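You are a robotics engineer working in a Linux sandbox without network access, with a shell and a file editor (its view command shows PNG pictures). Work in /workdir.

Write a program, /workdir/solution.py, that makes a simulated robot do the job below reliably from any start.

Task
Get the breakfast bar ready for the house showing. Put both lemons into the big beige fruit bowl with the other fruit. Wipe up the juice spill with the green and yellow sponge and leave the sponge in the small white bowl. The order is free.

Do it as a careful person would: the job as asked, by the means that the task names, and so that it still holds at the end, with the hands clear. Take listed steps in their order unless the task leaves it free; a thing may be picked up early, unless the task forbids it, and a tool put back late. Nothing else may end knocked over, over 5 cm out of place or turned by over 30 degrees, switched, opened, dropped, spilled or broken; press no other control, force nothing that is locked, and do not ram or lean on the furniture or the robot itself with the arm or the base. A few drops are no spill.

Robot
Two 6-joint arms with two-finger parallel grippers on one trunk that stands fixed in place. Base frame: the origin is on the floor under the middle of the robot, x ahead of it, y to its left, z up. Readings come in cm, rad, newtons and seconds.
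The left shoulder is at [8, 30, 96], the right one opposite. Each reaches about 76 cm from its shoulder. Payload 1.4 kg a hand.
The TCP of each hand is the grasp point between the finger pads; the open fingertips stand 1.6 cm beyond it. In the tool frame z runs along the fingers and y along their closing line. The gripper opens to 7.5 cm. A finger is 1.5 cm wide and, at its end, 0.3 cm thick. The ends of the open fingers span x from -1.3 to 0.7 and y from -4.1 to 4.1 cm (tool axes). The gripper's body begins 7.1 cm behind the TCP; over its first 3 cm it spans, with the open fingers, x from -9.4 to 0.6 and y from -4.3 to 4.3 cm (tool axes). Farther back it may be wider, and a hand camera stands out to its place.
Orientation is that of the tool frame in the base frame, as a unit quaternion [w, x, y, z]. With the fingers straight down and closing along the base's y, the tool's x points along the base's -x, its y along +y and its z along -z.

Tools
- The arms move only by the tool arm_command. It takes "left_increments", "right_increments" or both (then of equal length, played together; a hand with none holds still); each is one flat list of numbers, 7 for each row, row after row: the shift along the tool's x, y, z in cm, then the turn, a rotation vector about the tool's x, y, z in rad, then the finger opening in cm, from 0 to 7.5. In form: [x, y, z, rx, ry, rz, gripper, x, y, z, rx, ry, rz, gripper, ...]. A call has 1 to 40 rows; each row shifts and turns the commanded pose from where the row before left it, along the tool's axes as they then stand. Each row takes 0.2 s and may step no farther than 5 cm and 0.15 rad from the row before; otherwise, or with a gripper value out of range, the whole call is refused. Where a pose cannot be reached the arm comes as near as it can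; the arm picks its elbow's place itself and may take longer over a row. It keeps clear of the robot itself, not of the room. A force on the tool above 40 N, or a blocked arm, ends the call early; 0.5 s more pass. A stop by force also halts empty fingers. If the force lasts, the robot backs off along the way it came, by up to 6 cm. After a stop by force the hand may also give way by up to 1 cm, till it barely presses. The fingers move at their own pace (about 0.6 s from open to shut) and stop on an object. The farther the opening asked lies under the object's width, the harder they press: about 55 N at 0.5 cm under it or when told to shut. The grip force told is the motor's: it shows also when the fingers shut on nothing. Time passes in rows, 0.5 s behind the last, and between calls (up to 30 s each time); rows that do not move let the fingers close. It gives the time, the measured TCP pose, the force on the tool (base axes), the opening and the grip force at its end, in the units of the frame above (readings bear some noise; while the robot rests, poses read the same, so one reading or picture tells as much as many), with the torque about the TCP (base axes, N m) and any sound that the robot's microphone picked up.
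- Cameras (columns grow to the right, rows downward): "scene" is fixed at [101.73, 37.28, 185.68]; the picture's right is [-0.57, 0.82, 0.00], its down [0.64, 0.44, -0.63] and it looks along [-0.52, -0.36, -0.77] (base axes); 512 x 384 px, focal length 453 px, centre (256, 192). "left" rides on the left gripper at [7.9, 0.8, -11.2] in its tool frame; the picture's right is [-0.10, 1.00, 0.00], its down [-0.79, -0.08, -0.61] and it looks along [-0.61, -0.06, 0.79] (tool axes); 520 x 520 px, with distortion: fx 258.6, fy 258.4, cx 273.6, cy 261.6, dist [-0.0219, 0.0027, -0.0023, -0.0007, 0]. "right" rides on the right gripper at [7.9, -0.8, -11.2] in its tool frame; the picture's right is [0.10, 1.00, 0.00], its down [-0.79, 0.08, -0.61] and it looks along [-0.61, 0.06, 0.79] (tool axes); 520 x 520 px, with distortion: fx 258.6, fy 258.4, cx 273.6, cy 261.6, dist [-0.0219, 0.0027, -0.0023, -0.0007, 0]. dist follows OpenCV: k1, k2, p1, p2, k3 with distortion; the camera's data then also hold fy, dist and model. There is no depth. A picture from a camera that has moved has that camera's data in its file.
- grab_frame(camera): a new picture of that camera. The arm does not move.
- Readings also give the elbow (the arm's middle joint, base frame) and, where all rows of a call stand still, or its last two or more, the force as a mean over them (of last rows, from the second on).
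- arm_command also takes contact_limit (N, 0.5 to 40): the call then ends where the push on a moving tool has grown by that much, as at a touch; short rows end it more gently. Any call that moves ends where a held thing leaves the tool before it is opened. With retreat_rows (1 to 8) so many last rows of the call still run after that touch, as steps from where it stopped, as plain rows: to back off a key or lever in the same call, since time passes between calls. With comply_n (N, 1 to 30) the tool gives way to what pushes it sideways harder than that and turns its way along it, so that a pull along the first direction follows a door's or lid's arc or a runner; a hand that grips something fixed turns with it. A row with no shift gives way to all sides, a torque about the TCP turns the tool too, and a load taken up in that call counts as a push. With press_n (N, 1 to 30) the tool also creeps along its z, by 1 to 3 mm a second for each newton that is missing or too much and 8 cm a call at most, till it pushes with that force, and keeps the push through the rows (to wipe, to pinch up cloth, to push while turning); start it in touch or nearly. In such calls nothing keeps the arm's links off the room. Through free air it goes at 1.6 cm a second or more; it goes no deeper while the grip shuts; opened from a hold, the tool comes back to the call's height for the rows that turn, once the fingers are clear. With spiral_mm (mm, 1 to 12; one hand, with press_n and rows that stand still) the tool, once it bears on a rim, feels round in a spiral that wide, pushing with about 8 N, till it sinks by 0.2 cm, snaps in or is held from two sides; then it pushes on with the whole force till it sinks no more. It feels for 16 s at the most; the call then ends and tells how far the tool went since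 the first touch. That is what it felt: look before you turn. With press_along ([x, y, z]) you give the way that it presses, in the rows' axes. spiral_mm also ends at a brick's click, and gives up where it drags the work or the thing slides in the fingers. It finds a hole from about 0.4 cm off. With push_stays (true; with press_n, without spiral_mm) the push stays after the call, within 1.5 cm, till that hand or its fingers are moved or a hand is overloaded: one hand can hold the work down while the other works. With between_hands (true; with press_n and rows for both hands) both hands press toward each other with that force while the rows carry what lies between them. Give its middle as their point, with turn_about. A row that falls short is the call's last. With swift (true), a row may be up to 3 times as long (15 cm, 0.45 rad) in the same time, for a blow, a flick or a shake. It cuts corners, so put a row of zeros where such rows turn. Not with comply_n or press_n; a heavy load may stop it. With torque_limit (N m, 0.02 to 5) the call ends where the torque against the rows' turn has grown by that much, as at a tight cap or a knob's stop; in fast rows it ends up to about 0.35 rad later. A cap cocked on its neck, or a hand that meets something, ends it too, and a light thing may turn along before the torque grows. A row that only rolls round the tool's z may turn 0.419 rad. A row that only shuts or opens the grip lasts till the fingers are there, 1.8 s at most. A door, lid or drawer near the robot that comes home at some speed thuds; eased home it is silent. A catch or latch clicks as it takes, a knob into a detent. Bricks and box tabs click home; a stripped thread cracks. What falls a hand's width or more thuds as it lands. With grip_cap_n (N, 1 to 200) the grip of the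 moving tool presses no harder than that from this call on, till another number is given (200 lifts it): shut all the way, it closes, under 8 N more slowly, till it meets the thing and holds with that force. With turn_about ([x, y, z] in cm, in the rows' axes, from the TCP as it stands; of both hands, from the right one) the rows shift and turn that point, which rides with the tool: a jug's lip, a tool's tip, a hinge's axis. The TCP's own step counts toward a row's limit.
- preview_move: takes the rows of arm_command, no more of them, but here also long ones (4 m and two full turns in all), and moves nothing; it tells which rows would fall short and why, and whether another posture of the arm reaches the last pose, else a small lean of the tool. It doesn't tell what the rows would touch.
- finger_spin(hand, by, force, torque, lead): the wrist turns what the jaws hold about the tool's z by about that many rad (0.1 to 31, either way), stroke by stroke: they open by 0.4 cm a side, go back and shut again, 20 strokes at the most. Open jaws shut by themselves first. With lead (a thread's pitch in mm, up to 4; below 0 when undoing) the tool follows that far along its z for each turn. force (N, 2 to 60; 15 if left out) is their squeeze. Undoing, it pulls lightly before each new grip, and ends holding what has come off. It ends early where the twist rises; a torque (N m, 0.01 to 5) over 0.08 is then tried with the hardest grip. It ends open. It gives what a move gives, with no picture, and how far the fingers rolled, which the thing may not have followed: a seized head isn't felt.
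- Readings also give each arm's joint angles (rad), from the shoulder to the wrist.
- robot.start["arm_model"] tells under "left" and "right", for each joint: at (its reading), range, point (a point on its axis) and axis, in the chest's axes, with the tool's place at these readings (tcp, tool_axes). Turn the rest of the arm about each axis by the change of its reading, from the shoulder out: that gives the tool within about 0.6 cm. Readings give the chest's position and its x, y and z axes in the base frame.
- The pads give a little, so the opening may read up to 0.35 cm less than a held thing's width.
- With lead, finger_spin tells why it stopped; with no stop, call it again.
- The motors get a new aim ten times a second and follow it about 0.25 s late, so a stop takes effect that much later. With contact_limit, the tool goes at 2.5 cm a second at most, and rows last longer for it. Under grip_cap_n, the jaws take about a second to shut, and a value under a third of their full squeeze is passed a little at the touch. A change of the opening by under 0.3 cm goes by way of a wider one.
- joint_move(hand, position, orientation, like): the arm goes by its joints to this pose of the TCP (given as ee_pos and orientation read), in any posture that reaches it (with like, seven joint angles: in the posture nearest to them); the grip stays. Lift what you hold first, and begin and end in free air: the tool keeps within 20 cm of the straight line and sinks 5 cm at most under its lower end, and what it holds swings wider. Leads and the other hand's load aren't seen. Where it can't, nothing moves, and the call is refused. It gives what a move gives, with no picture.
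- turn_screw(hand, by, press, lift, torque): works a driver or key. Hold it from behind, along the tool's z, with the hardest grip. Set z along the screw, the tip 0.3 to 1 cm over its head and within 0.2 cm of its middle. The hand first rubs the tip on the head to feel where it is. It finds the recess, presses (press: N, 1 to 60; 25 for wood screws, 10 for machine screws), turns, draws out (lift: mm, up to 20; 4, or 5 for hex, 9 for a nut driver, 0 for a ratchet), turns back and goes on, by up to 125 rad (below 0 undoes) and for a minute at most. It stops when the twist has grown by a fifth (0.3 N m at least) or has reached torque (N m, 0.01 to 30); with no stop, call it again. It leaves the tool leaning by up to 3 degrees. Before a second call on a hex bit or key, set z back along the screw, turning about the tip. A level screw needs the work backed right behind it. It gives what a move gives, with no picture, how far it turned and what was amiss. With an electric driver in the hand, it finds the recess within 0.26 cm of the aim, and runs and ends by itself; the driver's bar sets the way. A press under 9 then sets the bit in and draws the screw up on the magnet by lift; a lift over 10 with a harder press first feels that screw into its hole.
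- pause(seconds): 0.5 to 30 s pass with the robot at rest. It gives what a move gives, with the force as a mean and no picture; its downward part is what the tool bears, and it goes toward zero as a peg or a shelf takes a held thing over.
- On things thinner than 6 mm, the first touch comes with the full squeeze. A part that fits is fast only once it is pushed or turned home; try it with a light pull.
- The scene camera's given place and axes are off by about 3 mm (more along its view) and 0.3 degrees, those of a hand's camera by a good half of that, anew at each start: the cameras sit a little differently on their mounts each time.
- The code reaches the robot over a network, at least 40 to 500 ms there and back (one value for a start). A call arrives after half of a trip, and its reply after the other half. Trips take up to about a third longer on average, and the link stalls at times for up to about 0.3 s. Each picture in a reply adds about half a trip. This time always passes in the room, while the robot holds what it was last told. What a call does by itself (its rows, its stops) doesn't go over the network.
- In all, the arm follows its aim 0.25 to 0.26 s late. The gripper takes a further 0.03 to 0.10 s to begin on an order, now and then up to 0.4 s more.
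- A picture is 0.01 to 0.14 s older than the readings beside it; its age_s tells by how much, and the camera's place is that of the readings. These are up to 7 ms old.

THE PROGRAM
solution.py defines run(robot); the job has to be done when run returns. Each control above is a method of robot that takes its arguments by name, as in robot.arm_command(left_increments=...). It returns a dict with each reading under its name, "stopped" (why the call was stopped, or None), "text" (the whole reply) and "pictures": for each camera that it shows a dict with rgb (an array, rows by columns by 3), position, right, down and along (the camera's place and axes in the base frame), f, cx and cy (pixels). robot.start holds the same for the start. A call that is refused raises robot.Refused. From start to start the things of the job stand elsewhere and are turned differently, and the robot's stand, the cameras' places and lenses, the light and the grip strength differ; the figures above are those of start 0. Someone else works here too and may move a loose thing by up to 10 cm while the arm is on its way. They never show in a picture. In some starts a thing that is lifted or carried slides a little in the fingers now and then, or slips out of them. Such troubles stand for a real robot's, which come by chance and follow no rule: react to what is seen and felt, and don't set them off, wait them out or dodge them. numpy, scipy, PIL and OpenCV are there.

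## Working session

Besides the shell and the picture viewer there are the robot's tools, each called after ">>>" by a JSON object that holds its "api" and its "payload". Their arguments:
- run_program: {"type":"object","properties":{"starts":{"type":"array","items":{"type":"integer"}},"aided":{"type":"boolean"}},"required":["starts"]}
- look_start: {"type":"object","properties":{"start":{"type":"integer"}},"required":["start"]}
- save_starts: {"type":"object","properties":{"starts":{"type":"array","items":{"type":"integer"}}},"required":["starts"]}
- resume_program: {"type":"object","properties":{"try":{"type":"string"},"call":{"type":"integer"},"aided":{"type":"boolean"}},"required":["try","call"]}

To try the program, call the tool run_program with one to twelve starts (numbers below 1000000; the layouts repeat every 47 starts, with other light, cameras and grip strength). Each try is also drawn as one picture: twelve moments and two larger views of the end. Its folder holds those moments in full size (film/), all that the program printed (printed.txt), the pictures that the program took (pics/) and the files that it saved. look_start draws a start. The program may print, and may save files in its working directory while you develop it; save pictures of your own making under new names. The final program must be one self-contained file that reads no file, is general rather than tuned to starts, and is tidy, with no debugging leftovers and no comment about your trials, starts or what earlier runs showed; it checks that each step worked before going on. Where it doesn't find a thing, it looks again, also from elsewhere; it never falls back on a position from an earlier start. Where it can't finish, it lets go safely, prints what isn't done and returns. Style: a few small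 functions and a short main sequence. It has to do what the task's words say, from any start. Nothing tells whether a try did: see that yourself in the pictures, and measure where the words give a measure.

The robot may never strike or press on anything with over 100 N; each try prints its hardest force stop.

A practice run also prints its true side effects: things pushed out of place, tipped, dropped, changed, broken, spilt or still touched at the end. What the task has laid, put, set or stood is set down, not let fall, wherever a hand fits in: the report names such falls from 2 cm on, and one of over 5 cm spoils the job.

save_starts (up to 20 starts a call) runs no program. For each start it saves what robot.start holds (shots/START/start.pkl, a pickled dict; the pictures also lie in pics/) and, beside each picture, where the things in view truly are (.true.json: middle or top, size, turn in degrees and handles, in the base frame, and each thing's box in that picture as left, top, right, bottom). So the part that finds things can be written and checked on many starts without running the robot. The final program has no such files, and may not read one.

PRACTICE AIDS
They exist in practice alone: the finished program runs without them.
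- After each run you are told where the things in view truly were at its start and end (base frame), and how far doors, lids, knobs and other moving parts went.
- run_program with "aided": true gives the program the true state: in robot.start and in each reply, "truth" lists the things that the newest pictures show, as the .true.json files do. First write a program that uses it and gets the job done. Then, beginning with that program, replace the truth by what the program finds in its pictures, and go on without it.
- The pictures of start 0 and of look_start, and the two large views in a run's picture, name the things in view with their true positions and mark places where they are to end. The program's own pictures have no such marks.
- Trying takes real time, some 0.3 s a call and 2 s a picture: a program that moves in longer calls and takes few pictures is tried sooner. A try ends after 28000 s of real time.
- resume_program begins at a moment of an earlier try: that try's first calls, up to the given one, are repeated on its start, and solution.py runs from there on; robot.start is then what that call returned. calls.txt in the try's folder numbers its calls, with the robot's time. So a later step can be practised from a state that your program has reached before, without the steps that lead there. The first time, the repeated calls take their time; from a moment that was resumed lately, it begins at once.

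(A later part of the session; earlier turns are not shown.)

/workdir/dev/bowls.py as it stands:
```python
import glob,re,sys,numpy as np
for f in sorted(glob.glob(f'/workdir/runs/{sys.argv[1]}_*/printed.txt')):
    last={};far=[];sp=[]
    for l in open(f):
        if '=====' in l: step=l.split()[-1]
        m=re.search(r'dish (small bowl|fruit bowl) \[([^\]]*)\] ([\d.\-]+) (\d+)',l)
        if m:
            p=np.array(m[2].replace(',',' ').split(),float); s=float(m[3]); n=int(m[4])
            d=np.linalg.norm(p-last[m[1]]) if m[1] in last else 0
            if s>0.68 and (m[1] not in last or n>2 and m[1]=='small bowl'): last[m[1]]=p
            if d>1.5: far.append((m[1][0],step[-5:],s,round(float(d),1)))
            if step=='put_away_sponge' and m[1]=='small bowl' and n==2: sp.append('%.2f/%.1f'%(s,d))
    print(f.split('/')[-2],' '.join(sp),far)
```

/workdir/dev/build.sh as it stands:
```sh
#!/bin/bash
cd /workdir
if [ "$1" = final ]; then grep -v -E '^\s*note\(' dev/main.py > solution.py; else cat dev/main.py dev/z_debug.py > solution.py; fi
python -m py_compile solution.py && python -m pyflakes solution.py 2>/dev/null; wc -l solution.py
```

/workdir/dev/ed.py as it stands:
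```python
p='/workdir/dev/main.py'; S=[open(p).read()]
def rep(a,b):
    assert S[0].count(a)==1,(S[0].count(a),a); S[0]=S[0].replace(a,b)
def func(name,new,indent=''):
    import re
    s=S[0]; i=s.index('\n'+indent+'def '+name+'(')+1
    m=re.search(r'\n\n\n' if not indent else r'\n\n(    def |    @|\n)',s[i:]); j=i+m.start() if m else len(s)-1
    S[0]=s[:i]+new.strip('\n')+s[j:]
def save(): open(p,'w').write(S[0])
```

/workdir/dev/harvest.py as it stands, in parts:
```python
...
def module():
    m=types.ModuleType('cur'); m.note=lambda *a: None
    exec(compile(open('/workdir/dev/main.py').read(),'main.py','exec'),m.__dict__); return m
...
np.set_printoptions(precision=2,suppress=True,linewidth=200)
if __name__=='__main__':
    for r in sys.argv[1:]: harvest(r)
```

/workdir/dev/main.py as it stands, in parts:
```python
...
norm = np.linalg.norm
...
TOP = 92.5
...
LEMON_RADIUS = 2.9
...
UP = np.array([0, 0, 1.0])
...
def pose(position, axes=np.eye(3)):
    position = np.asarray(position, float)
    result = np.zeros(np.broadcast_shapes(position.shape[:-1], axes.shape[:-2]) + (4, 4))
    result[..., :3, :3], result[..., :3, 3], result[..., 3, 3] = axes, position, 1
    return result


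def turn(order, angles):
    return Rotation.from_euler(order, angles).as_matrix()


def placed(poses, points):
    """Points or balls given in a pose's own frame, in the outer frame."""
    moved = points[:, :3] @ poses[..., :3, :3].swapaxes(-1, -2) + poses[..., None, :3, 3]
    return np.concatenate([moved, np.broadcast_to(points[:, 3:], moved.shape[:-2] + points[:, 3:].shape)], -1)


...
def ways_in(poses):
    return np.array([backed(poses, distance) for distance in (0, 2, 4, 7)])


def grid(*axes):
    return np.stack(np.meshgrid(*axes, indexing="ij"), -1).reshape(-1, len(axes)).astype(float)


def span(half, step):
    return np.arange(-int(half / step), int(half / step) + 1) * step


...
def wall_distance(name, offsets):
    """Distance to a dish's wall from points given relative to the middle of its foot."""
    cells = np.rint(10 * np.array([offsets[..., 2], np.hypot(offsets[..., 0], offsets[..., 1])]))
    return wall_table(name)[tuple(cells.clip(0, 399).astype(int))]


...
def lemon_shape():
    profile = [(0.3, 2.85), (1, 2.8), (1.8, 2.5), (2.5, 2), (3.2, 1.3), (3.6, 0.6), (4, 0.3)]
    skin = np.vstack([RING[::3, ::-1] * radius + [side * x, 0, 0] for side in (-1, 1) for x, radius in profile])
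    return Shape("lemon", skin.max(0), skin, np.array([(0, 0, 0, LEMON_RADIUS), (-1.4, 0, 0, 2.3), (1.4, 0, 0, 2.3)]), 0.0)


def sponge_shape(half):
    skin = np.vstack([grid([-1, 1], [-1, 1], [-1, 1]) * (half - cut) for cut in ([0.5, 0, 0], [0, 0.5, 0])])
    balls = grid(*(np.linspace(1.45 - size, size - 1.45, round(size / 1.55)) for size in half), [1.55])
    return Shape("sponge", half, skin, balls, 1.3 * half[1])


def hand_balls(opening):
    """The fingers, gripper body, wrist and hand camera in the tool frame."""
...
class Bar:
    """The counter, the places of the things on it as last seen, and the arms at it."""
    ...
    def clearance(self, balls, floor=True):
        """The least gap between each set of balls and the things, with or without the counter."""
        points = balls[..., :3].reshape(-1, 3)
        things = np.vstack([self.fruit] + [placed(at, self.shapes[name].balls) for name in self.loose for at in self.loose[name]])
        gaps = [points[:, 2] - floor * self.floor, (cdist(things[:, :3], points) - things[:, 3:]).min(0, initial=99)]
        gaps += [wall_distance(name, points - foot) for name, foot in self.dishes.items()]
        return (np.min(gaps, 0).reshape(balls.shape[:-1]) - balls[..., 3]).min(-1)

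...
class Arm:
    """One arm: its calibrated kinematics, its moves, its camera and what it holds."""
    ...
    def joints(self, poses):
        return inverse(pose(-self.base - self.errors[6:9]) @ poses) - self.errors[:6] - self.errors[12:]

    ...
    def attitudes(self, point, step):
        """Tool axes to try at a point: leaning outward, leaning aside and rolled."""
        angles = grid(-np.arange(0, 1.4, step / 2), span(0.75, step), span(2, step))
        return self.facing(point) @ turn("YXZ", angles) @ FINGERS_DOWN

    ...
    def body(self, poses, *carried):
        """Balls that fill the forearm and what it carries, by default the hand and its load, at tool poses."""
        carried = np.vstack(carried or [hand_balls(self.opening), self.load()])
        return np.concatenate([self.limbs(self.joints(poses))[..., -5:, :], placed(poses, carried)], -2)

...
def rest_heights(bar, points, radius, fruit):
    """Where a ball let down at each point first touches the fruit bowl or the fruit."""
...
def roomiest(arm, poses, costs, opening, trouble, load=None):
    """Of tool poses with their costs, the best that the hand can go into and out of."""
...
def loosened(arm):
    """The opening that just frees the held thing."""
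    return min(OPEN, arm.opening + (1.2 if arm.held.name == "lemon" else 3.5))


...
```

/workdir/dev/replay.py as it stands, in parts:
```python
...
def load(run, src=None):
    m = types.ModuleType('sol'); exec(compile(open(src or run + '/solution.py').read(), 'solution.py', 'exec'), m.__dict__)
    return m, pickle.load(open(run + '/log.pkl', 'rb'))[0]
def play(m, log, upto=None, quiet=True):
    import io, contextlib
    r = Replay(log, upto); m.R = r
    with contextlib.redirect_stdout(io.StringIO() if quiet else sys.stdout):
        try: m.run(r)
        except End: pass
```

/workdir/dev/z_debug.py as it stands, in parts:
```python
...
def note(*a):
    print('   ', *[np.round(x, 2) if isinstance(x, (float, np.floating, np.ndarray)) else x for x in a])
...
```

>>> {"api": "run_program", "payload": {"starts": [413329,1436,492246,349837,957486,42984,939509,892628,283249,672591,91187,466992]}}

```text
start 413329: the program ran to its end; ended at 519 s after 256 calls; force stops 0; side effects: none; picture: runs/042_start413329/film.png
truly, at the start (base frame, cm): lemon middle [55.2, 28.7, 96.2], turned 63.0 degrees; fruit bowl middle [67.0, -4.0, 100.5], turned 90.0 degrees; lemon middle [64.5, 26.8, 95.8], turned 140.0 degrees; sponge middle [51.4, -32.9, 94.1]; cereal bowl middle [56.0, -54.3, 95.9], turned -5.0 degrees; side plate middle [61.0, 26.0, 93.5], turned 90.0 degrees; orange middle [59.2, -10.5, 101.8], turned 22.0 degrees; orange middle [63.5, -6.5, 97.5], turned 132.0 degrees; apple middle [59.3, -1.3, 100.0], turned -152.0 degrees; orange middle [62.8, 5.1, 101.6], turned -53.0 degrees; apple middle [67.9, -11.9, 99.6], turned -100.0 degrees
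truly, at the end (base frame, cm): lemon middle [54.9, -5.6, 103.3], turned 37.0 degrees; fruit bowl middle [67.0, -4.0, 100.5], turned 90.0 degrees; lemon middle [57.3, 2.9, 104.8], turned 69.0 degrees; sponge middle [56.1, -54.3, 96.5]; cereal bowl middle [56.0, -54.3, 95.9], turned -5.0 degrees; side plate middle [61.0, 26.0, 93.5], turned 90.0 degrees; orange middle [59.2, -10.6, 101.7], turned 21.0 degrees

start 1436: the program ran to its end; ended at 481 s after 267 calls; force stops 0; side effects: none; picture: runs/042_start1436/film.png
truly, at the start (base frame, cm): lemon middle [45.2, 33.7, 96.2], turned 63.0 degrees; fruit bowl middle [57.0, 1.0, 100.5], turned 90.0 degrees; lemon middle [54.5, 31.8, 95.8], turned 140.0 degrees; sponge middle [38.1, -24.1, 94.1]; cereal bowl middle [59.7, -40.9, 95.9], turned 82.0 degrees; side plate middle [51.0, 31.0, 93.5], turned 90.0 degrees
truly, at the end (base frame, cm): lemon middle [46.5, 8.4, 104.2], turned 37.0 degrees; fruit bowl middle [57.0, 1.0, 100.5], turned 90.0 degrees; lemon middle [58.5, 2.5, 102.7], turned 88.0 degrees; sponge middle [60.0, -41.0, 96.6]; cereal bowl middle [59.8, -40.9, 95.9], turned 82.0 degrees; side plate middle [51.0, 31.0, 93.5], turned 90.0 degrees; orange middle [53.0, 10.2, 101.6], turned -51.0 degrees; orange middle [49.1, -5.5, 101.8], turned 22.0 degrees; apple middle [49.4, 3.8, 100.0], turned -153.0 degrees; apple middle [57.9, -6.9, 99.6], turned -100.0 degrees; orange middle [56.0, 5.4, 97.7], turned 90.0 degrees; orange middle [53.5, -1.5, 97.5], turned 132.0 degrees

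start 492246: the program ran to its end; ended at 402 s after 252 calls; force stops 0; side effects: none; picture: runs/042_start492246/film.png
truly, at the start (base frame, cm): lemon middle [45.2, 33.7, 96.2], turned 63.0 degrees; fruit bowl middle [57.0, 1.0, 100.5], turned 90.0 degrees; lemon middle [54.5, 31.8, 95.8], turned 140.0 degrees; sponge middle [40.8, -24.9, 94.1]; cereal bowl middle [54.3, -41.3, 95.9], turned -69.0 degrees; side plate middle [51.0, 31.0, 93.5], turned 90.0 degrees; orange middle [52.8, 10.1, 101.6], turned -53.0 degrees
truly, at the end (base frame, cm): lemon middle [46.6, 8.6, 104.0], turned 26.0 degrees; fruit bowl middle [57.0, 1.0, 100.5], turned 90.0 degrees; lemon middle [45.2, -0.3, 103.2], turned 105.0 degrees; sponge middle [54.4, -41.2, 96.5]; cereal bowl middle [54.3, -41.3, 95.9], turned -69.0 degrees; side plate middle [51.0, 31.0, 93.5], turned 90.0 degrees; orange middle [53.1, 10.3, 101.6], turned -49.0 degrees; orange middle [49.2, -5.5, 101.7], turned 22.0 degrees; apple middle [49.5, 3.8, 100.0], turned -153.0 degrees; apple middle [57.9, -6.9, 99.6], turned -100.0 degrees; orange middle [56.0, 5.4, 97.7], turned 89.0 degrees

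start 349837: the program ran to its end; ended at 399 s after 244 calls; force stops 0; side effects: none; picture: runs/042_start349837/film.png
truly, at the start (base frame, cm): lemon middle [45.2, 43.7, 96.2], turned 63.0 degrees; fruit bowl middle [57.0, 11.0, 100.5], turned 90.0 degrees; lemon middle [54.5, 41.8, 95.8], turned 140.0 degrees; sponge middle [37.1, -19.7, 94.1]; cereal bowl middle [55.4, -36.6, 95.9], turned 82.0 degrees; side plate middle [51.0, 41.0, 93.5], turned 90.0 degrees; orange middle [52.8, 20.1, 101.6], turned -53.0 degrees; apple middle [49.3, 13.7, 100.0], turned -152.0 degrees
truly, at the end (base frame, cm): lemon middle [46.5, 18.4, 104.2], turned 32.0 degrees; fruit bowl middle [57.0, 11.0, 100.5], turned 90.0 degrees; lemon middle [44.9, 9.6, 103.1], turned 132.0 degrees; sponge middle [55.4, -36.7, 96.5]; cereal bowl middle [55.4, -36.6, 95.9], turned 82.0 degrees; side plate middle [51.0, 41.0, 93.5], turned 90.0 degrees; orange middle [53.0, 20.2, 101.6], turned -51.0 degrees; apple middle [49.4, 13.8, 100.0], turned -153.0 degrees; orange middle [56.0, 15.4, 97.7], turned 90.0 degrees; orange middle [49.2, 4.4, 101.8], turned 21.0 degrees; orange middle [53.5, 8.5, 97.5], turned 132.0 degrees; apple middle [63.0, 16.3, 99.4], turned -50.0 degrees; orange middle [60.8, 9.4, 97.6], turned 167.0 degrees; apple middle [57.9, 3.1, 99.6], turned -100.0 degrees

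start 957486: the program ran to its end; ended at 480 s after 278 calls; force stops 0; side effects: none; picture: runs/042_start957486/film.png
truly, at the start (base frame, cm): lemon middle [55.2, 38.7, 96.2], turned 63.0 degrees; fruit bowl middle [67.0, 6.0, 100.5], turned 90.0 degrees; lemon middle [64.5, 36.8, 95.8], turned 140.0 degrees; sponge middle [46.5, -19.4, 94.1]; cereal bowl middle [48.4, -38.2, 95.9], turned 13.0 degrees; side plate middle [61.0, 36.0, 93.5], turned 90.0 degrees; orange middle [59.2, -0.5, 101.8], turned 22.0 degrees
truly, at the end (base frame, cm): lemon middle [56.5, 13.1, 104.2], turned 59.0 degrees; fruit bowl middle [67.0, 6.0, 100.5], turned 90.0 degrees; lemon middle [55.1, 4.8, 103.1], turned 101.0 degrees; sponge middle [48.4, -38.2, 96.5]; cereal bowl middle [48.4, -38.2, 95.9], turned 13.0 degrees; side plate middle [61.0, 36.0, 93.5], turned 90.0 degrees; orange middle [63.2, 15.3, 101.6], turned -50.0 degrees; apple middle [59.5, 8.8, 100.0], turned -154.0 degrees

start 42984: the program ran to its end; ended at 463 s after 248 calls; force stops 0; side effects: none; picture: runs/042_start42984/film.png
truly, at the start (base frame, cm): lemon middle [45.2, 33.7, 96.2], turned 63.0 degrees; fruit bowl middle [57.0, 1.0, 100.5], turned 90.0 degrees; lemon middle [54.5, 31.8, 95.8], turned 140.0 degrees; sponge middle [38.1, -24.1, 94.1]; cereal bowl middle [59.7, -40.9, 95.9], turned 82.0 degrees; side plate middle [51.0, 31.0, 93.5], turned 90.0 degrees; orange middle [52.8, 10.1, 101.6], turned -53.0 degrees
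truly, at the end (base frame, cm): lemon middle [46.7, 8.6, 104.1], turned 41.0 degrees; fruit bowl middle [57.0, 1.0, 100.5], turned 89.0 degrees; lemon middle [44.9, 0.0, 102.9], turned 141.0 degrees; sponge middle [60.3, -41.1, 96.5]; cereal bowl middle [60.1, -41.0, 95.9], turned 76.0 degrees; side plate middle [51.0, 31.0, 93.5], turned 90.0 degrees; orange middle [53.2, 10.3, 101.6], turned -49.0 degrees; orange middle [49.1, -5.5, 101.7], turned 21.0 degrees; apple middle [49.5, 3.9, 100.0], turned -154.0 degrees; apple middle [57.8, -7.0, 99.6], turned -101.0 degrees; orange middle [56.0, 5.4, 97.7], turned 88.0 degrees; orange middle [53.4, -1.6, 97.5], turned 131.0 degrees

start 939509: the program ran to its end; ended at 506 s after 256 calls; force stops 0; side effects: none; picture: runs/042_start939509/film.png
truly, at the start (base frame, cm): lemon middle [45.2, 33.7, 96.2], turned 63.0 degrees; fruit bowl middle [57.0, 1.0, 100.5], turned 90.0 degrees; lemon middle [54.5, 31.8, 95.8], turned 140.0 degrees; sponge middle [38.1, -24.1, 94.1]; cereal bowl middle [59.7, -40.9, 95.9], turned 82.0 degrees; side plate middle [51.0, 31.0, 93.5], turned 90.0 degrees
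truly, at the end (base frame, cm): lemon middle [46.5, 8.4, 104.1], turned 36.0 degrees; fruit bowl middle [57.0, 1.0, 100.5], turned 90.0 degrees; lemon middle [44.9, -0.1, 103.0], turned 136.0 degrees; sponge middle [60.0, -40.9, 96.6]; cereal bowl middle [59.7, -40.9, 95.9], turned 82.0 degrees; side plate middle [51.0, 31.0, 93.5], turned 90.0 degrees; orange middle [53.1, 10.2, 101.6], turned -50.0 degrees; orange middle [49.1, -5.5, 101.7], turned 22.0 degrees; apple middle [49.5, 3.8, 100.0], turned -154.0 degrees; apple middle [57.9, -7.0, 99.6], turned -101.0 degrees; orange middle [56.0, 5.4, 97.7], turned 88.0 degrees; orange middle [53.5, -1.6, 97.5], turned 131.0 degrees

start 892628: the program ran to its end; ended at 402 s after 258 calls; force stops 0; side effects: none; picture: runs/042_start892628/film.png
truly, at the start (base frame, cm): lemon middle [55.2, 38.7, 96.2], turned 63.0 degrees; fruit bowl middle [67.0, 6.0, 100.5], turned 90.0 degrees; lemon middle [64.5, 36.8, 95.8], turned 140.0 degrees; sponge middle [47.7, -19.1, 94.1]; cereal bowl middle [51.6, -38.4, 95.9], turned -15.0 degrees; side plate middle [61.0, 36.0, 93.5], turned 90.0 degrees; orange middle [59.2, -0.5, 101.8], turned 22.0 degrees
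truly, at the end (base frame, cm): lemon middle [56.5, 13.3, 104.2], turned 57.0 degrees; fruit bowl middle [67.0, 6.0, 100.5], turned 90.0 degrees; lemon middle [55.1, 4.7, 103.1], turned 110.0 degrees; sponge middle [51.7, -38.3, 96.5]; cereal bowl middle [51.6, -38.4, 95.9], turned -15.0 degrees; side plate middle [61.0, 36.0, 93.5], turned 90.0 degrees; orange middle [63.2, 15.3, 101.6], turned -49.0 degrees; apple middle [59.5, 8.8, 100.0], turned -154.0 degrees

start 283249: the program ran to its end; ended at 467 s after 281 calls; force stops 0; side effects: none; picture: runs/042_start283249/film.png
truly, at the start (base frame, cm): lemon middle [55.2, 43.7, 96.2], turned 63.0 degrees; fruit bowl middle [67.0, 11.0, 100.5], turned 90.0 degrees; lemon middle [64.5, 41.8, 95.8], turned 140.0 degrees; sponge middle [52.6, -16.7, 94.1]; cereal bowl middle [59.0, -36.7, 95.9], turned 77.0 degrees; side plate middle [61.0, 41.0, 93.5], turned 90.0 degrees
truly, at the end (base frame, cm): lemon middle [56.7, 18.5, 104.5], turned 36.0 degrees; fruit bowl middle [67.0, 11.0, 100.5], turned 90.0 degrees; lemon middle [55.4, 9.5, 103.5], turned 112.0 degrees; sponge middle [66.8, -38.0, 96.6]; cereal bowl middle [66.5, -37.9, 95.9], turned 76.0 degrees; side plate middle [61.0, 41.0, 93.5], turned 90.0 degrees; orange middle [63.1, 20.2, 101.6], turned -50.0 degrees; apple middle [59.5, 13.8, 100.0], turned -154.0 degrees; orange middle [66.0, 15.4, 97.7], turned 89.0 degrees; orange middle [59.2, 4.5, 101.8], turned 22.0 degrees

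start 672591: the program ran to its end; ended at 410 s after 252 calls; force stops 0; side effects: none; picture: runs/042_start672591/film.png
truly, at the start (base frame, cm): lemon middle [55.2, 43.7, 96.2], turned 63.0 degrees; fruit bowl middle [67.0, 11.0, 100.5], turned 90.0 degrees; lemon middle [64.5, 41.8, 95.8], turned 140.0 degrees; sponge middle [50.8, -14.9, 94.1]; cereal bowl middle [56.7, -38.6, 95.9], turned 60.0 degrees; side plate middle [61.0, 41.0, 93.5], turned 90.0 degrees
truly, at the end (base frame, cm): lemon middle [54.9, 9.5, 103.2], turned 56.0 degrees; fruit bowl middle [67.0, 11.0, 100.5], turned 90.0 degrees; lemon middle [56.6, 18.5, 104.3], turned 110.0 degrees; sponge middle [56.7, -38.6, 96.5]; cereal bowl middle [56.7, -38.6, 95.9], turned 60.0 degrees; side plate middle [61.0, 41.0, 93.5], turned 90.0 degrees; orange middle [62.9, 20.1, 101.6], turned -52.0 degrees; apple middle [59.4, 13.8, 100.0], turned -152.0 degrees; orange middle [66.0, 15.4, 97.7], turned 90.0 degrees; orange middle [59.2, 4.4, 101.8], turned 21.0 degrees

start 91187: the program ran to its end; ended at 410 s after 259 calls; force stops 0; side effects: none; picture: runs/042_start91187/film.png
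truly, at the start (base frame, cm): lemon middle [55.2, 38.7, 96.2], turned 63.0 degrees; fruit bowl middle [67.0, 6.0, 100.5], turned 90.0 degrees; lemon middle [64.5, 36.8, 95.8], turned 140.0 degrees; sponge middle [53.7, -19.4, 94.1]; cereal bowl middle [53.5, -34.0, 95.9], turned 97.0 degrees; side plate middle [61.0, 36.0, 93.5], turned 90.0 degrees; orange middle [59.2, -0.5, 101.8], turned 22.0 degrees
truly, at the end (base frame, cm): lemon middle [56.7, 13.5, 104.3], turned 31.0 degrees; fruit bowl middle [67.0, 6.0, 100.5], turned 90.0 degrees; lemon middle [54.8, 4.2, 103.1], turned 127.0 degrees; sponge middle [53.5, -34.2, 96.5]; cereal bowl middle [53.5, -34.0, 95.9], turned 97.0 degrees; side plate middle [61.0, 36.0, 93.5], turned 90.0 degrees; orange middle [63.1, 15.3, 101.6], turned -49.0 degrees; apple middle [59.5, 8.8, 100.0], turned -154.0 degrees

start 466992: the program ran to its end; ended at 396 s after 254 calls; force stops 0; side effects: lemon was let fall 2 cm into its place; picture: runs/042_start466992/film.png
truly, at the start (base frame, cm): lemon middle [55.2, 33.7, 96.2], turned 63.0 degrees; fruit bowl middle [67.0, 1.0, 100.5], turned 90.0 degrees; lemon middle [64.5, 31.8, 95.8], turned 140.0 degrees; sponge middle [48.1, -26.6, 94.1]; cereal bowl middle [54.6, -41.9, 95.9], turned -106.0 degrees; side plate middle [61.0, 31.0, 93.5], turned 90.0 degrees; orange middle [59.2, -5.5, 101.8], turned 22.0 degrees; orange middle [62.8, 10.1, 101.6], turned -53.0 degrees; apple middle [59.3, 3.7, 100.0], turned -152.0 degrees; orange middle [65.9, 5.4, 97.7], turned 90.0 degrees; orange middle [63.5, -1.5, 97.5], turned 132.0 degrees
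truly, at the end (base frame, cm): lemon middle [54.9, -0.4, 103.1], turned 61.0 degrees; fruit bowl middle [67.0, 1.0, 100.5], turned 90.0 degrees; lemon middle [56.9, 7.9, 104.6], turned 103.0 degrees; sponge middle [54.9, -41.8, 96.5]; cereal bowl middle [54.6, -41.9, 95.9], turned -106.0 degrees; side plate middle [61.0, 31.0, 93.5], turned 90.0 degrees; orange middle [59.2, -5.6, 101.8], turned 21.0 degrees; orange middle [63.0, 10.2, 101.6], turned -51.0 degrees
```

```bash
cd /workdir; for d in runs/042_*; do echo $d $(grep -E "Trouble|NOT DONE|left over" $d/printed.txt | tr '\n' ';'); done; python dev/bowls.py 042 | sed 's/ [0-9.]*\/[0-9.]*//g' | grep -v '\[\]'
```

```text
runs/042_start1436 left over 0 0 0;
runs/042_start283249 Trouble: the small bowl is no longer where it was; left over 0 6 0;
runs/042_start349837 left over 0 13 0;
runs/042_start413329 left over 0 0 0;
runs/042_start42984 left over 0 3 0;
runs/042_start466992 left over 0 0 0;
runs/042_start492246 left over 0 0 0;
runs/042_start672591 left over 0 0 0;
runs/042_start892628 left over 0 0 0;
runs/042_start91187 left over 0 0 0;
runs/042_start939509 left over 0 135 0;
runs/042_start957486 left over 0 22 10; left over 0 14 0;
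042_start283249 [('s', 'spill', 1.06, 7.7), ('s', 'spill', 1.28, 7.7)]
042_start957486 [('f', 'emons', 0.79, 1.6)]
```

```bash
cd /workdir; cat dev/replay.py; nproc; cat > /tmp/rel.py <<'EOF'
import sys; sys.path.insert(0,'/workdir/dev')
from harvest import *
import io,contextlib
run=sys.argv[1]
m,log=load('/workdir/runs/'+run)
f0=m.lemon_release; out=[]
class Stop(BaseException): pass
def f(arm):
    r=f0(arm); b=arm.bar
    out.append(dict(r=r,arm={k:copy.deepcopy(v) for k,v in arm.__dict__.items() if k not in('robot','bar','held')},bar={k:copy.deepcopy(v) for k,v in b.__dict__.items() if k not in('robot','arms','arm','scene','shapes')}))
    if len(out)==2: raise Stop
    return r
m.lemon_release=f
try:
    with contextlib.redirect_stdout(io.StringIO()): play(m,log)
except Stop: pass
pickle.dump(out,open('/workdir/runs/'+run+'/rel.pkl','wb')); print(run,len(out))
EOF
ls runs | grep -E '^04[12]_' | OMP_NUM_THREADS=1 timeout 560 xargs -P 4 -n 1 python /tmp/rel.py | wc -l
```

```text
"""Replay a run's log through its own solution.py; hook(name) lets me stop and inspect."""
import pickle, sys, types, numpy as np
class End(BaseException): pass
class Replay:
    REPLAY = True
    class Refused(Exception): pass
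    def __init__(s, log, upto=None):
        s.log = log; s.start = log[0][2]; s.i = 0; s.upto = upto or len(log)
    def __getattr__(s, n):
        def f(**k):
            s.i += 1
            if s.i >= s.upto: raise End()
            assert s.log[s.i][0] == n, (s.i, n, s.log[s.i][0])
            return s.log[s.i][2]
        return f
def load(run, src=None):
    m = types.ModuleType('sol'); exec(compile(open(src or run + '/solution.py').read(), 'solution.py', 'exec'), m.__dict__)
    return m, pickle.load(open(run + '/log.pkl', 'rb'))[0]
def play(m, log, upto=None, quiet=True):
    import io, contextlib
    r = Replay(log, upto); m.R = r
    with contextlib.redirect_stdout(io.StringIO() if quiet else sys.stdout):
        try: m.run(r)
        except End: pass
2
18
```

```bash
cd /workdir; cat > /tmp/rel2.py <<'EOF'
import sys; sys.path.insert(0,'/workdir/dev')
from harvest import *
import glob
m=module()
def cases():
    for f in sorted(glob.glob('/workdir/runs/04*/rel.pkl')):
        for k,d in enumerate(pickle.load(open(f,'rb'))):
            b=m.Bar.__new__(m.Bar); b.__dict__.update(d['bar']); b.shapes={'lemon':m.lemon_shape(),'sponge':m.sponge_shape(m.SPONGE_HALF)}
            a=m.Arm.__new__(m.Arm); a.__dict__.update(d['arm']); a.bar=b; a.held=b.shapes['lemon']
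            yield f.split('/')[-2][9:]+'.%d'%k,a,d['r']
def info(a,r):
    b=a.bar; p=(r@a.hold)[:3,3]
    near=m.rest_heights(b,p+m.grid(m.span(1.6,0.2),m.span(1.6,0.2),[0]),m.LEMON_RADIUS,b.fruit)[:,2].min()
    balls=a.body(r,m.hand_balls(m.loosened(a))); g=b.clearance(balls[:,None]); i=g.argmin()
    wall=m.wall_distance('fruit bowl',balls[i,:3]-b.dishes['fruit bowl'])-balls[i,3]
    return p[2]-near,g.min(),i-5,abs(wall-g[i])<1e-6,b.clearance(m.placed(m.ways_in(r[None]),a.load())).min()
if __name__=='__main__':
    for n,a,r in cases():
        x=info(a,r)
        if x[0]>1: print(n,'fall %.1f gap %.2f ball %d wall %s load %.2f'%x,((r@a.hold)[:3,3]-a.bar.dishes['fruit bowl']),a.joints(r))
EOF
python /tmp/rel2.py
```

```text
114803.0 fall 1.1 gap 0.63 ball 1 wall False load 0.05 [-10.    7.5  12.5] [-0.51  0.33  1.25  0.91  0.04 -0.04]
114803.1 fall 1.1 gap 0.43 ball 1 wall False load -0.36 [-12.55  -1.25  11.68] [-0.67  0.42  1.17  0.91  0.13  0.59]
154772.0 fall 1.1 gap 0.50 ball 19 wall True load 0.08 [-10.75   6.45  13.67] [-0.52  0.49  1.1   0.6   0.3   0.11]
154772.1 fall 1.6 gap 0.18 ball 17 wall True load 0.04 [-12.5   -0.75  13.04] [-0.57  0.53  1.06  0.59  0.08  0.39]
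193411.0 fall 1.1 gap 0.23 ball 0 wall False load -0.05 [-12.25  -1.75  12.48] [-0.39  0.51  1.05  0.78  0.08  0.33]
193411.1 fall 1.6 gap 0.43 ball 1 wall False load 0.13 [-10.75   7.    13.66] [-0.15  0.47  1.07  0.83 -0.34 -0.36]
195335.0 fall 2.3 gap 0.66 ball 8 wall True load 0.19 [-9.2   6.95 13.97] [-0.45  0.73  0.79  0.64  0.28 -0.07]
195335.1 fall 2.4 gap 0.11 ball 24 wall True load 0.58 [-12.    -0.7   13.32] [-0.51  0.75  0.79  0.63  0.08  0.22]
223974.0 fall 1.1 gap 0.02 ball 8 wall True load 0.15 [-10.25   6.95  13.2 ] [-0.48  0.66  0.87  0.75 -0.01 -0.01]
223974.1 fall 2.2 gap 0.25 ball 24 wall True load 0.40 [-12.25  -1.25  13.37] [-0.63  0.65  0.95  0.55  0.11  0.32]
276561.0 fall 1.1 gap 0.82 ball 12 wall False load -0.03 [-10.5    7.25  13.02] [-0.61  0.38  1.18  0.97  0.32  0.08]
276561.1 fall 1.6 gap 0.65 ball 8 wall True load -0.23 [-12.55  -1.25  12.03] [-0.66  0.45  1.11  0.95  0.11  0.62]
31362.0 fall 1.1 gap 0.83 ball 12 wall False load 0.03 [-10.25   7.25  12.61] [-0.6   0.37  1.21  0.95  0.32  0.07]
31362.1 fall 1.1 gap 0.54 ball 1 wall False load -0.41 [-12.55  -1.25  11.53] [-0.66  0.43  1.15  0.93  0.1   0.61]
413329.0 fall 2.3 gap 0.32 ball 8 wall True load 0.08 [-9.45  7.25 13.71] [-0.54  0.61  1.02  0.57  0.28  0.03]
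413329.1 fall 2.2 gap -0.08 ball 24 wall True load 0.27 [-12.    -1.25  13.2 ] [-0.61  0.69  0.9   0.6   0.09  0.32]
557566.0 fall 1.2 gap 0.52 ball 8 wall True load -0.12 [-10.     7.25  12.59] [-0.27  0.13  1.48  0.83 -0.05 -0.1 ]
734630.0 fall 1.7 gap 0.57 ball 11 wall False load 0.27 [-10.     6.45  13.09] [-0.5   0.58  1.    0.72  0.29 -0.04]
734630.1 fall 1.6 gap -0.07 ball 0 wall False load 0.24 [-11.75  -1.75  12.31] [-0.56  0.68  0.87  0.74  0.09  0.24]
85285.0 fall 1.1 gap 0.22 ball 19 wall True load -0.04 [-10.25   7.5   12.9 ] [-0.23  0.43  1.14  0.77 -0.07 -0.3 ]
85285.1 fall 1.6 gap 0.38 ball 1 wall False load 0.28 [-12.    -1.25  12.36] [-0.39  0.48  1.09  0.77  0.04  0.32]
857963.1 fall 2.2 gap 0.33 ball 0 wall False load 0.47 [-12.    -1.25  12.96] [-0.56  0.55  1.05  0.62  0.05  0.31]
1436.0 fall 1.1 gap 0.62 ball 12 wall False load 0.02 [-10.25   7.    12.41] [-0.58  0.33  1.26  0.93  0.24  0.05]
283249.0 fall 1.6 gap 0.71 ball 17 wall True load 0.53 [-10.25   7.5   13.4 ] [-0.12  0.5   1.    0.88 -0.4  -0.4 ]
283249.1 fall 1.1 gap 0.04 ball 12 wall False load -0.02 [-11.75  -0.7   11.79] [-0.45  0.52  1.05  0.8   0.32  0.35]
349837.1 fall 1.1 gap 0.69 ball 12 wall False load -0.23 [-12.8   -1.25  12.17] [-0.48  0.31  1.23  1.05  0.04  0.35]
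413329.0 fall 1.6 gap 0.18 ball 2 wall False load 0.24 [-12.8   -1.75  12.76] [-0.48  0.76  0.85  0.59 -0.52  0.24]
413329.1 fall 2.2 gap 0.40 ball 6 wall True load 0.47 [-9.45  7.5  14.  ] [-0.54  0.6   1.03  0.56  0.28  0.03]
42984.0 fall 1.1 gap 0.51 ball 12 wall False load -0.11 [-10.25   7.25  12.61] [-0.58  0.33  1.26  0.92  0.24  0.04]
42984.1 fall 1.2 gap 0.27 ball 12 wall False load -0.12 [-12.    -0.2   11.84] [-0.71  0.44  1.12  0.98  0.31  0.65]
466992.0 fall 1.7 gap 0.31 ball 0 wall False load -0.02 [-12.25  -1.5   13.09] [-0.54  0.66  0.88  0.77  0.08  0.37]
466992.1 fall 1.6 gap 0.38 ball 11 wall False load 0.44 [-10.5    6.45  13.52] [-0.48  0.58  1.01  0.73  0.29  0.08]
```

```bash
cd /workdir; cat > /tmp/rel3.py <<'EOF'
import sys; sys.path.insert(0,'/tmp')
from rel2 import *
exec('''
def lemon_release2(arm):
    bar, steps = arm.bar, span(14.5, 0.25)
    rests = rest_heights(bar, bar.dishes["fruit bowl"] + grid(steps, steps, [0]), LEMON_RADIUS, bar.fruit)
    heights = rests[:, 2].reshape(len(steps), -1)
    hollows = rests[(heights == ndimage.minimum_filter(heights, 17)).ravel() & (rests[:, 2] < TOP + 14.5)]
    hollows = hollows[np.argsort(norm(hollows - arm.base, axis=1))[:8]]

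    def best_of(aims, attitudes):
        misses = cdist(aims, hollows)
        poses = pose(aims[:, None], attitudes) @ pose(-arm.hold[:3, 3])
        costs = ((W * misses ** 2 + 0.3 * (hollows[:, 2] - TOP - 11) ** 2).min(1, keepdims=True)
                 + 4 * poses[..., 2, 1] ** 2 + 2 * (poses[..., 2, :3] @ arm.hold[:3, 0]) ** 2)
        level = abs(poses[..., 2, 1]) < 0.6
        return roomiest(arm, poses[level], costs[level], loosened(arm), "there is no room in the fruit bowl", arm.load())

    shifts = grid(span(0.8, 0.8), span(0.8, 0.8), [0.1, 0.6, 1.1, 1.6, 2.2, 3])
    rough = best_of((hollows[:, None] + shifts).reshape(-1, 3), arm.attitudes(bar.dishes["fruit bowl"], 0.25))
    nudges = grid(*[span(1, 0.5)] * 3)
    return best_of((rough @ arm.hold)[:3, 3] + 0.6 * (nudges - UP), rough[:3, :3] @ turn("XYZ", 0.15 * nudges))
''',m.__dict__)
A={0:[],1:[],2:[]}
for n,a,r in cases():
    A[0].append(info(a,r))
    for W in (1,2):
        m.W=W; t=time.time(); A[W].append(info(a,m.lemon_release2(a)))
for W,x in A.items():
    x=np.array(x,float); print(W,'fall',np.percentile(x[:,0],[25,50,75,90,100]),'gap',np.percentile(x[:,1],[0,10,25,50]),'load',np.percentile(x[:,4],[0,10,25,50]))
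print(time.time()-t)
EOF
timeout 570 python /tmp/rel3.py
```

```text
0 fall [1.1  1.16 1.64 2.2  2.38] gap [-0.08  0.07  0.22  0.39] load [-0.41 -0.2  -0.12  0.03]
1 fall [0.67 1.11 1.41 1.71 2.33] gap [-0.    0.07  0.22  0.42] load [-0.29 -0.19 -0.09 -0.05]
2 fall [0.61 0.8  0.93 1.31 2.03] gap [-0.19 -0.11 -0.01  0.18] load [-0.36 -0.29 -0.21 -0.11]
5.276935338973999
```

```bash
cd /workdir/dev; cp main.py old/main_042.py; cat > /tmp/e.py <<'EOF'
from ed import *
func('lemon_release', '''def fruit_hollows(bar):
    """The places between the fruit where a lemon would come to rest below the bowl's rim."""
    steps = span(14.5, 0.25)
    rests = rest_heights(bar, bar.dishes["fruit bowl"] + grid(steps, steps, [0]), LEMON_RADIUS, bar.fruit)
    heights = rests[:, 2].reshape(len(steps), -1)
    return rests[(heights == ndimage.minimum_filter(heights, 17)).ravel() & (rests[:, 2] < TOP + 14.5)]


def lemon_release(arm):
    """The tool pose that brings the held lemon as deep into a low hollow as the hand fits."""
    hollows = fruit_hollows(arm.bar)
    hollows = hollows[np.argsort(norm(hollows - arm.base, axis=1))[:8]]
    note("hollows", (hollows - arm.bar.dishes["fruit bowl"]).round(1).tolist())

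    def best_of(aims, attitudes):
        poses = pose(aims[:, None], attitudes) @ pose(-arm.hold[:3, 3])
        costs = ((1.5 * cdist(aims, hollows) ** 2 + 0.3 * (hollows[:, 2] - TOP - 11) ** 2).min(1, keepdims=True)
                 + 4 * poses[..., 2, 1] ** 2 + 2 * (poses[..., 2, :3] @ arm.hold[:3, 0]) ** 2)
        level = abs(poses[..., 2, 1]) < 0.6
        return roomiest(arm, poses[level], costs[level], loosened(arm), "there is no room in the fruit bowl", arm.load())

    shifts, nudges = grid(span(0.8, 0.8), span(0.8, 0.8), [0.1, 0.6, 1.1, 1.6, 2.2, 3]), grid(*3 * [span(1, 0.5)])
    rough = best_of(np.vstack(hollows[:, None] + shifts), arm.attitudes(arm.bar.dishes["fruit bowl"], 0.25))
    return best_of((rough @ arm.hold)[:3, 3] + 0.6 * (nudges - UP), rough[:3, :3] @ turn("XYZ", 0.15 * nudges))
''')
save()
EOF
PYTHONPATH=. python /tmp/e.py; ./build.sh; python - <<'EOF'
import sys; sys.path.insert(0,'/tmp')
from rel2 import *
import itertools
for n,a,r in itertools.islice(cases(),6): print(n,np.array(info(a,r),float),np.array(info(a,m.lemon_release(a)),float))
EOF
```

```text
1246 solution.py
114803.0 [1.1  0.63 1.   0.   0.05] [ 0.52  0.77 12.    0.   -0.1 ]
114803.1 [ 1.1   0.43  1.    0.   -0.36] [ 0.77  0.2  12.    0.   -0.23]
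154772.0 [ 1.11  0.5  19.    1.    0.08] [ 0.93  0.49  6.    1.   -0.06]
154772.1 [ 1.6   0.18 17.    1.    0.04] [ 1.19  0.07  8.    1.   -0.1 ]
193411.0 [ 1.1   0.23  0.    0.   -0.05] [1.11 0.44 1.   0.   0.09]
193411.1 [1.61 0.43 1.   0.   0.13] [ 0.81  0.34 12.    0.   -0.09]
```

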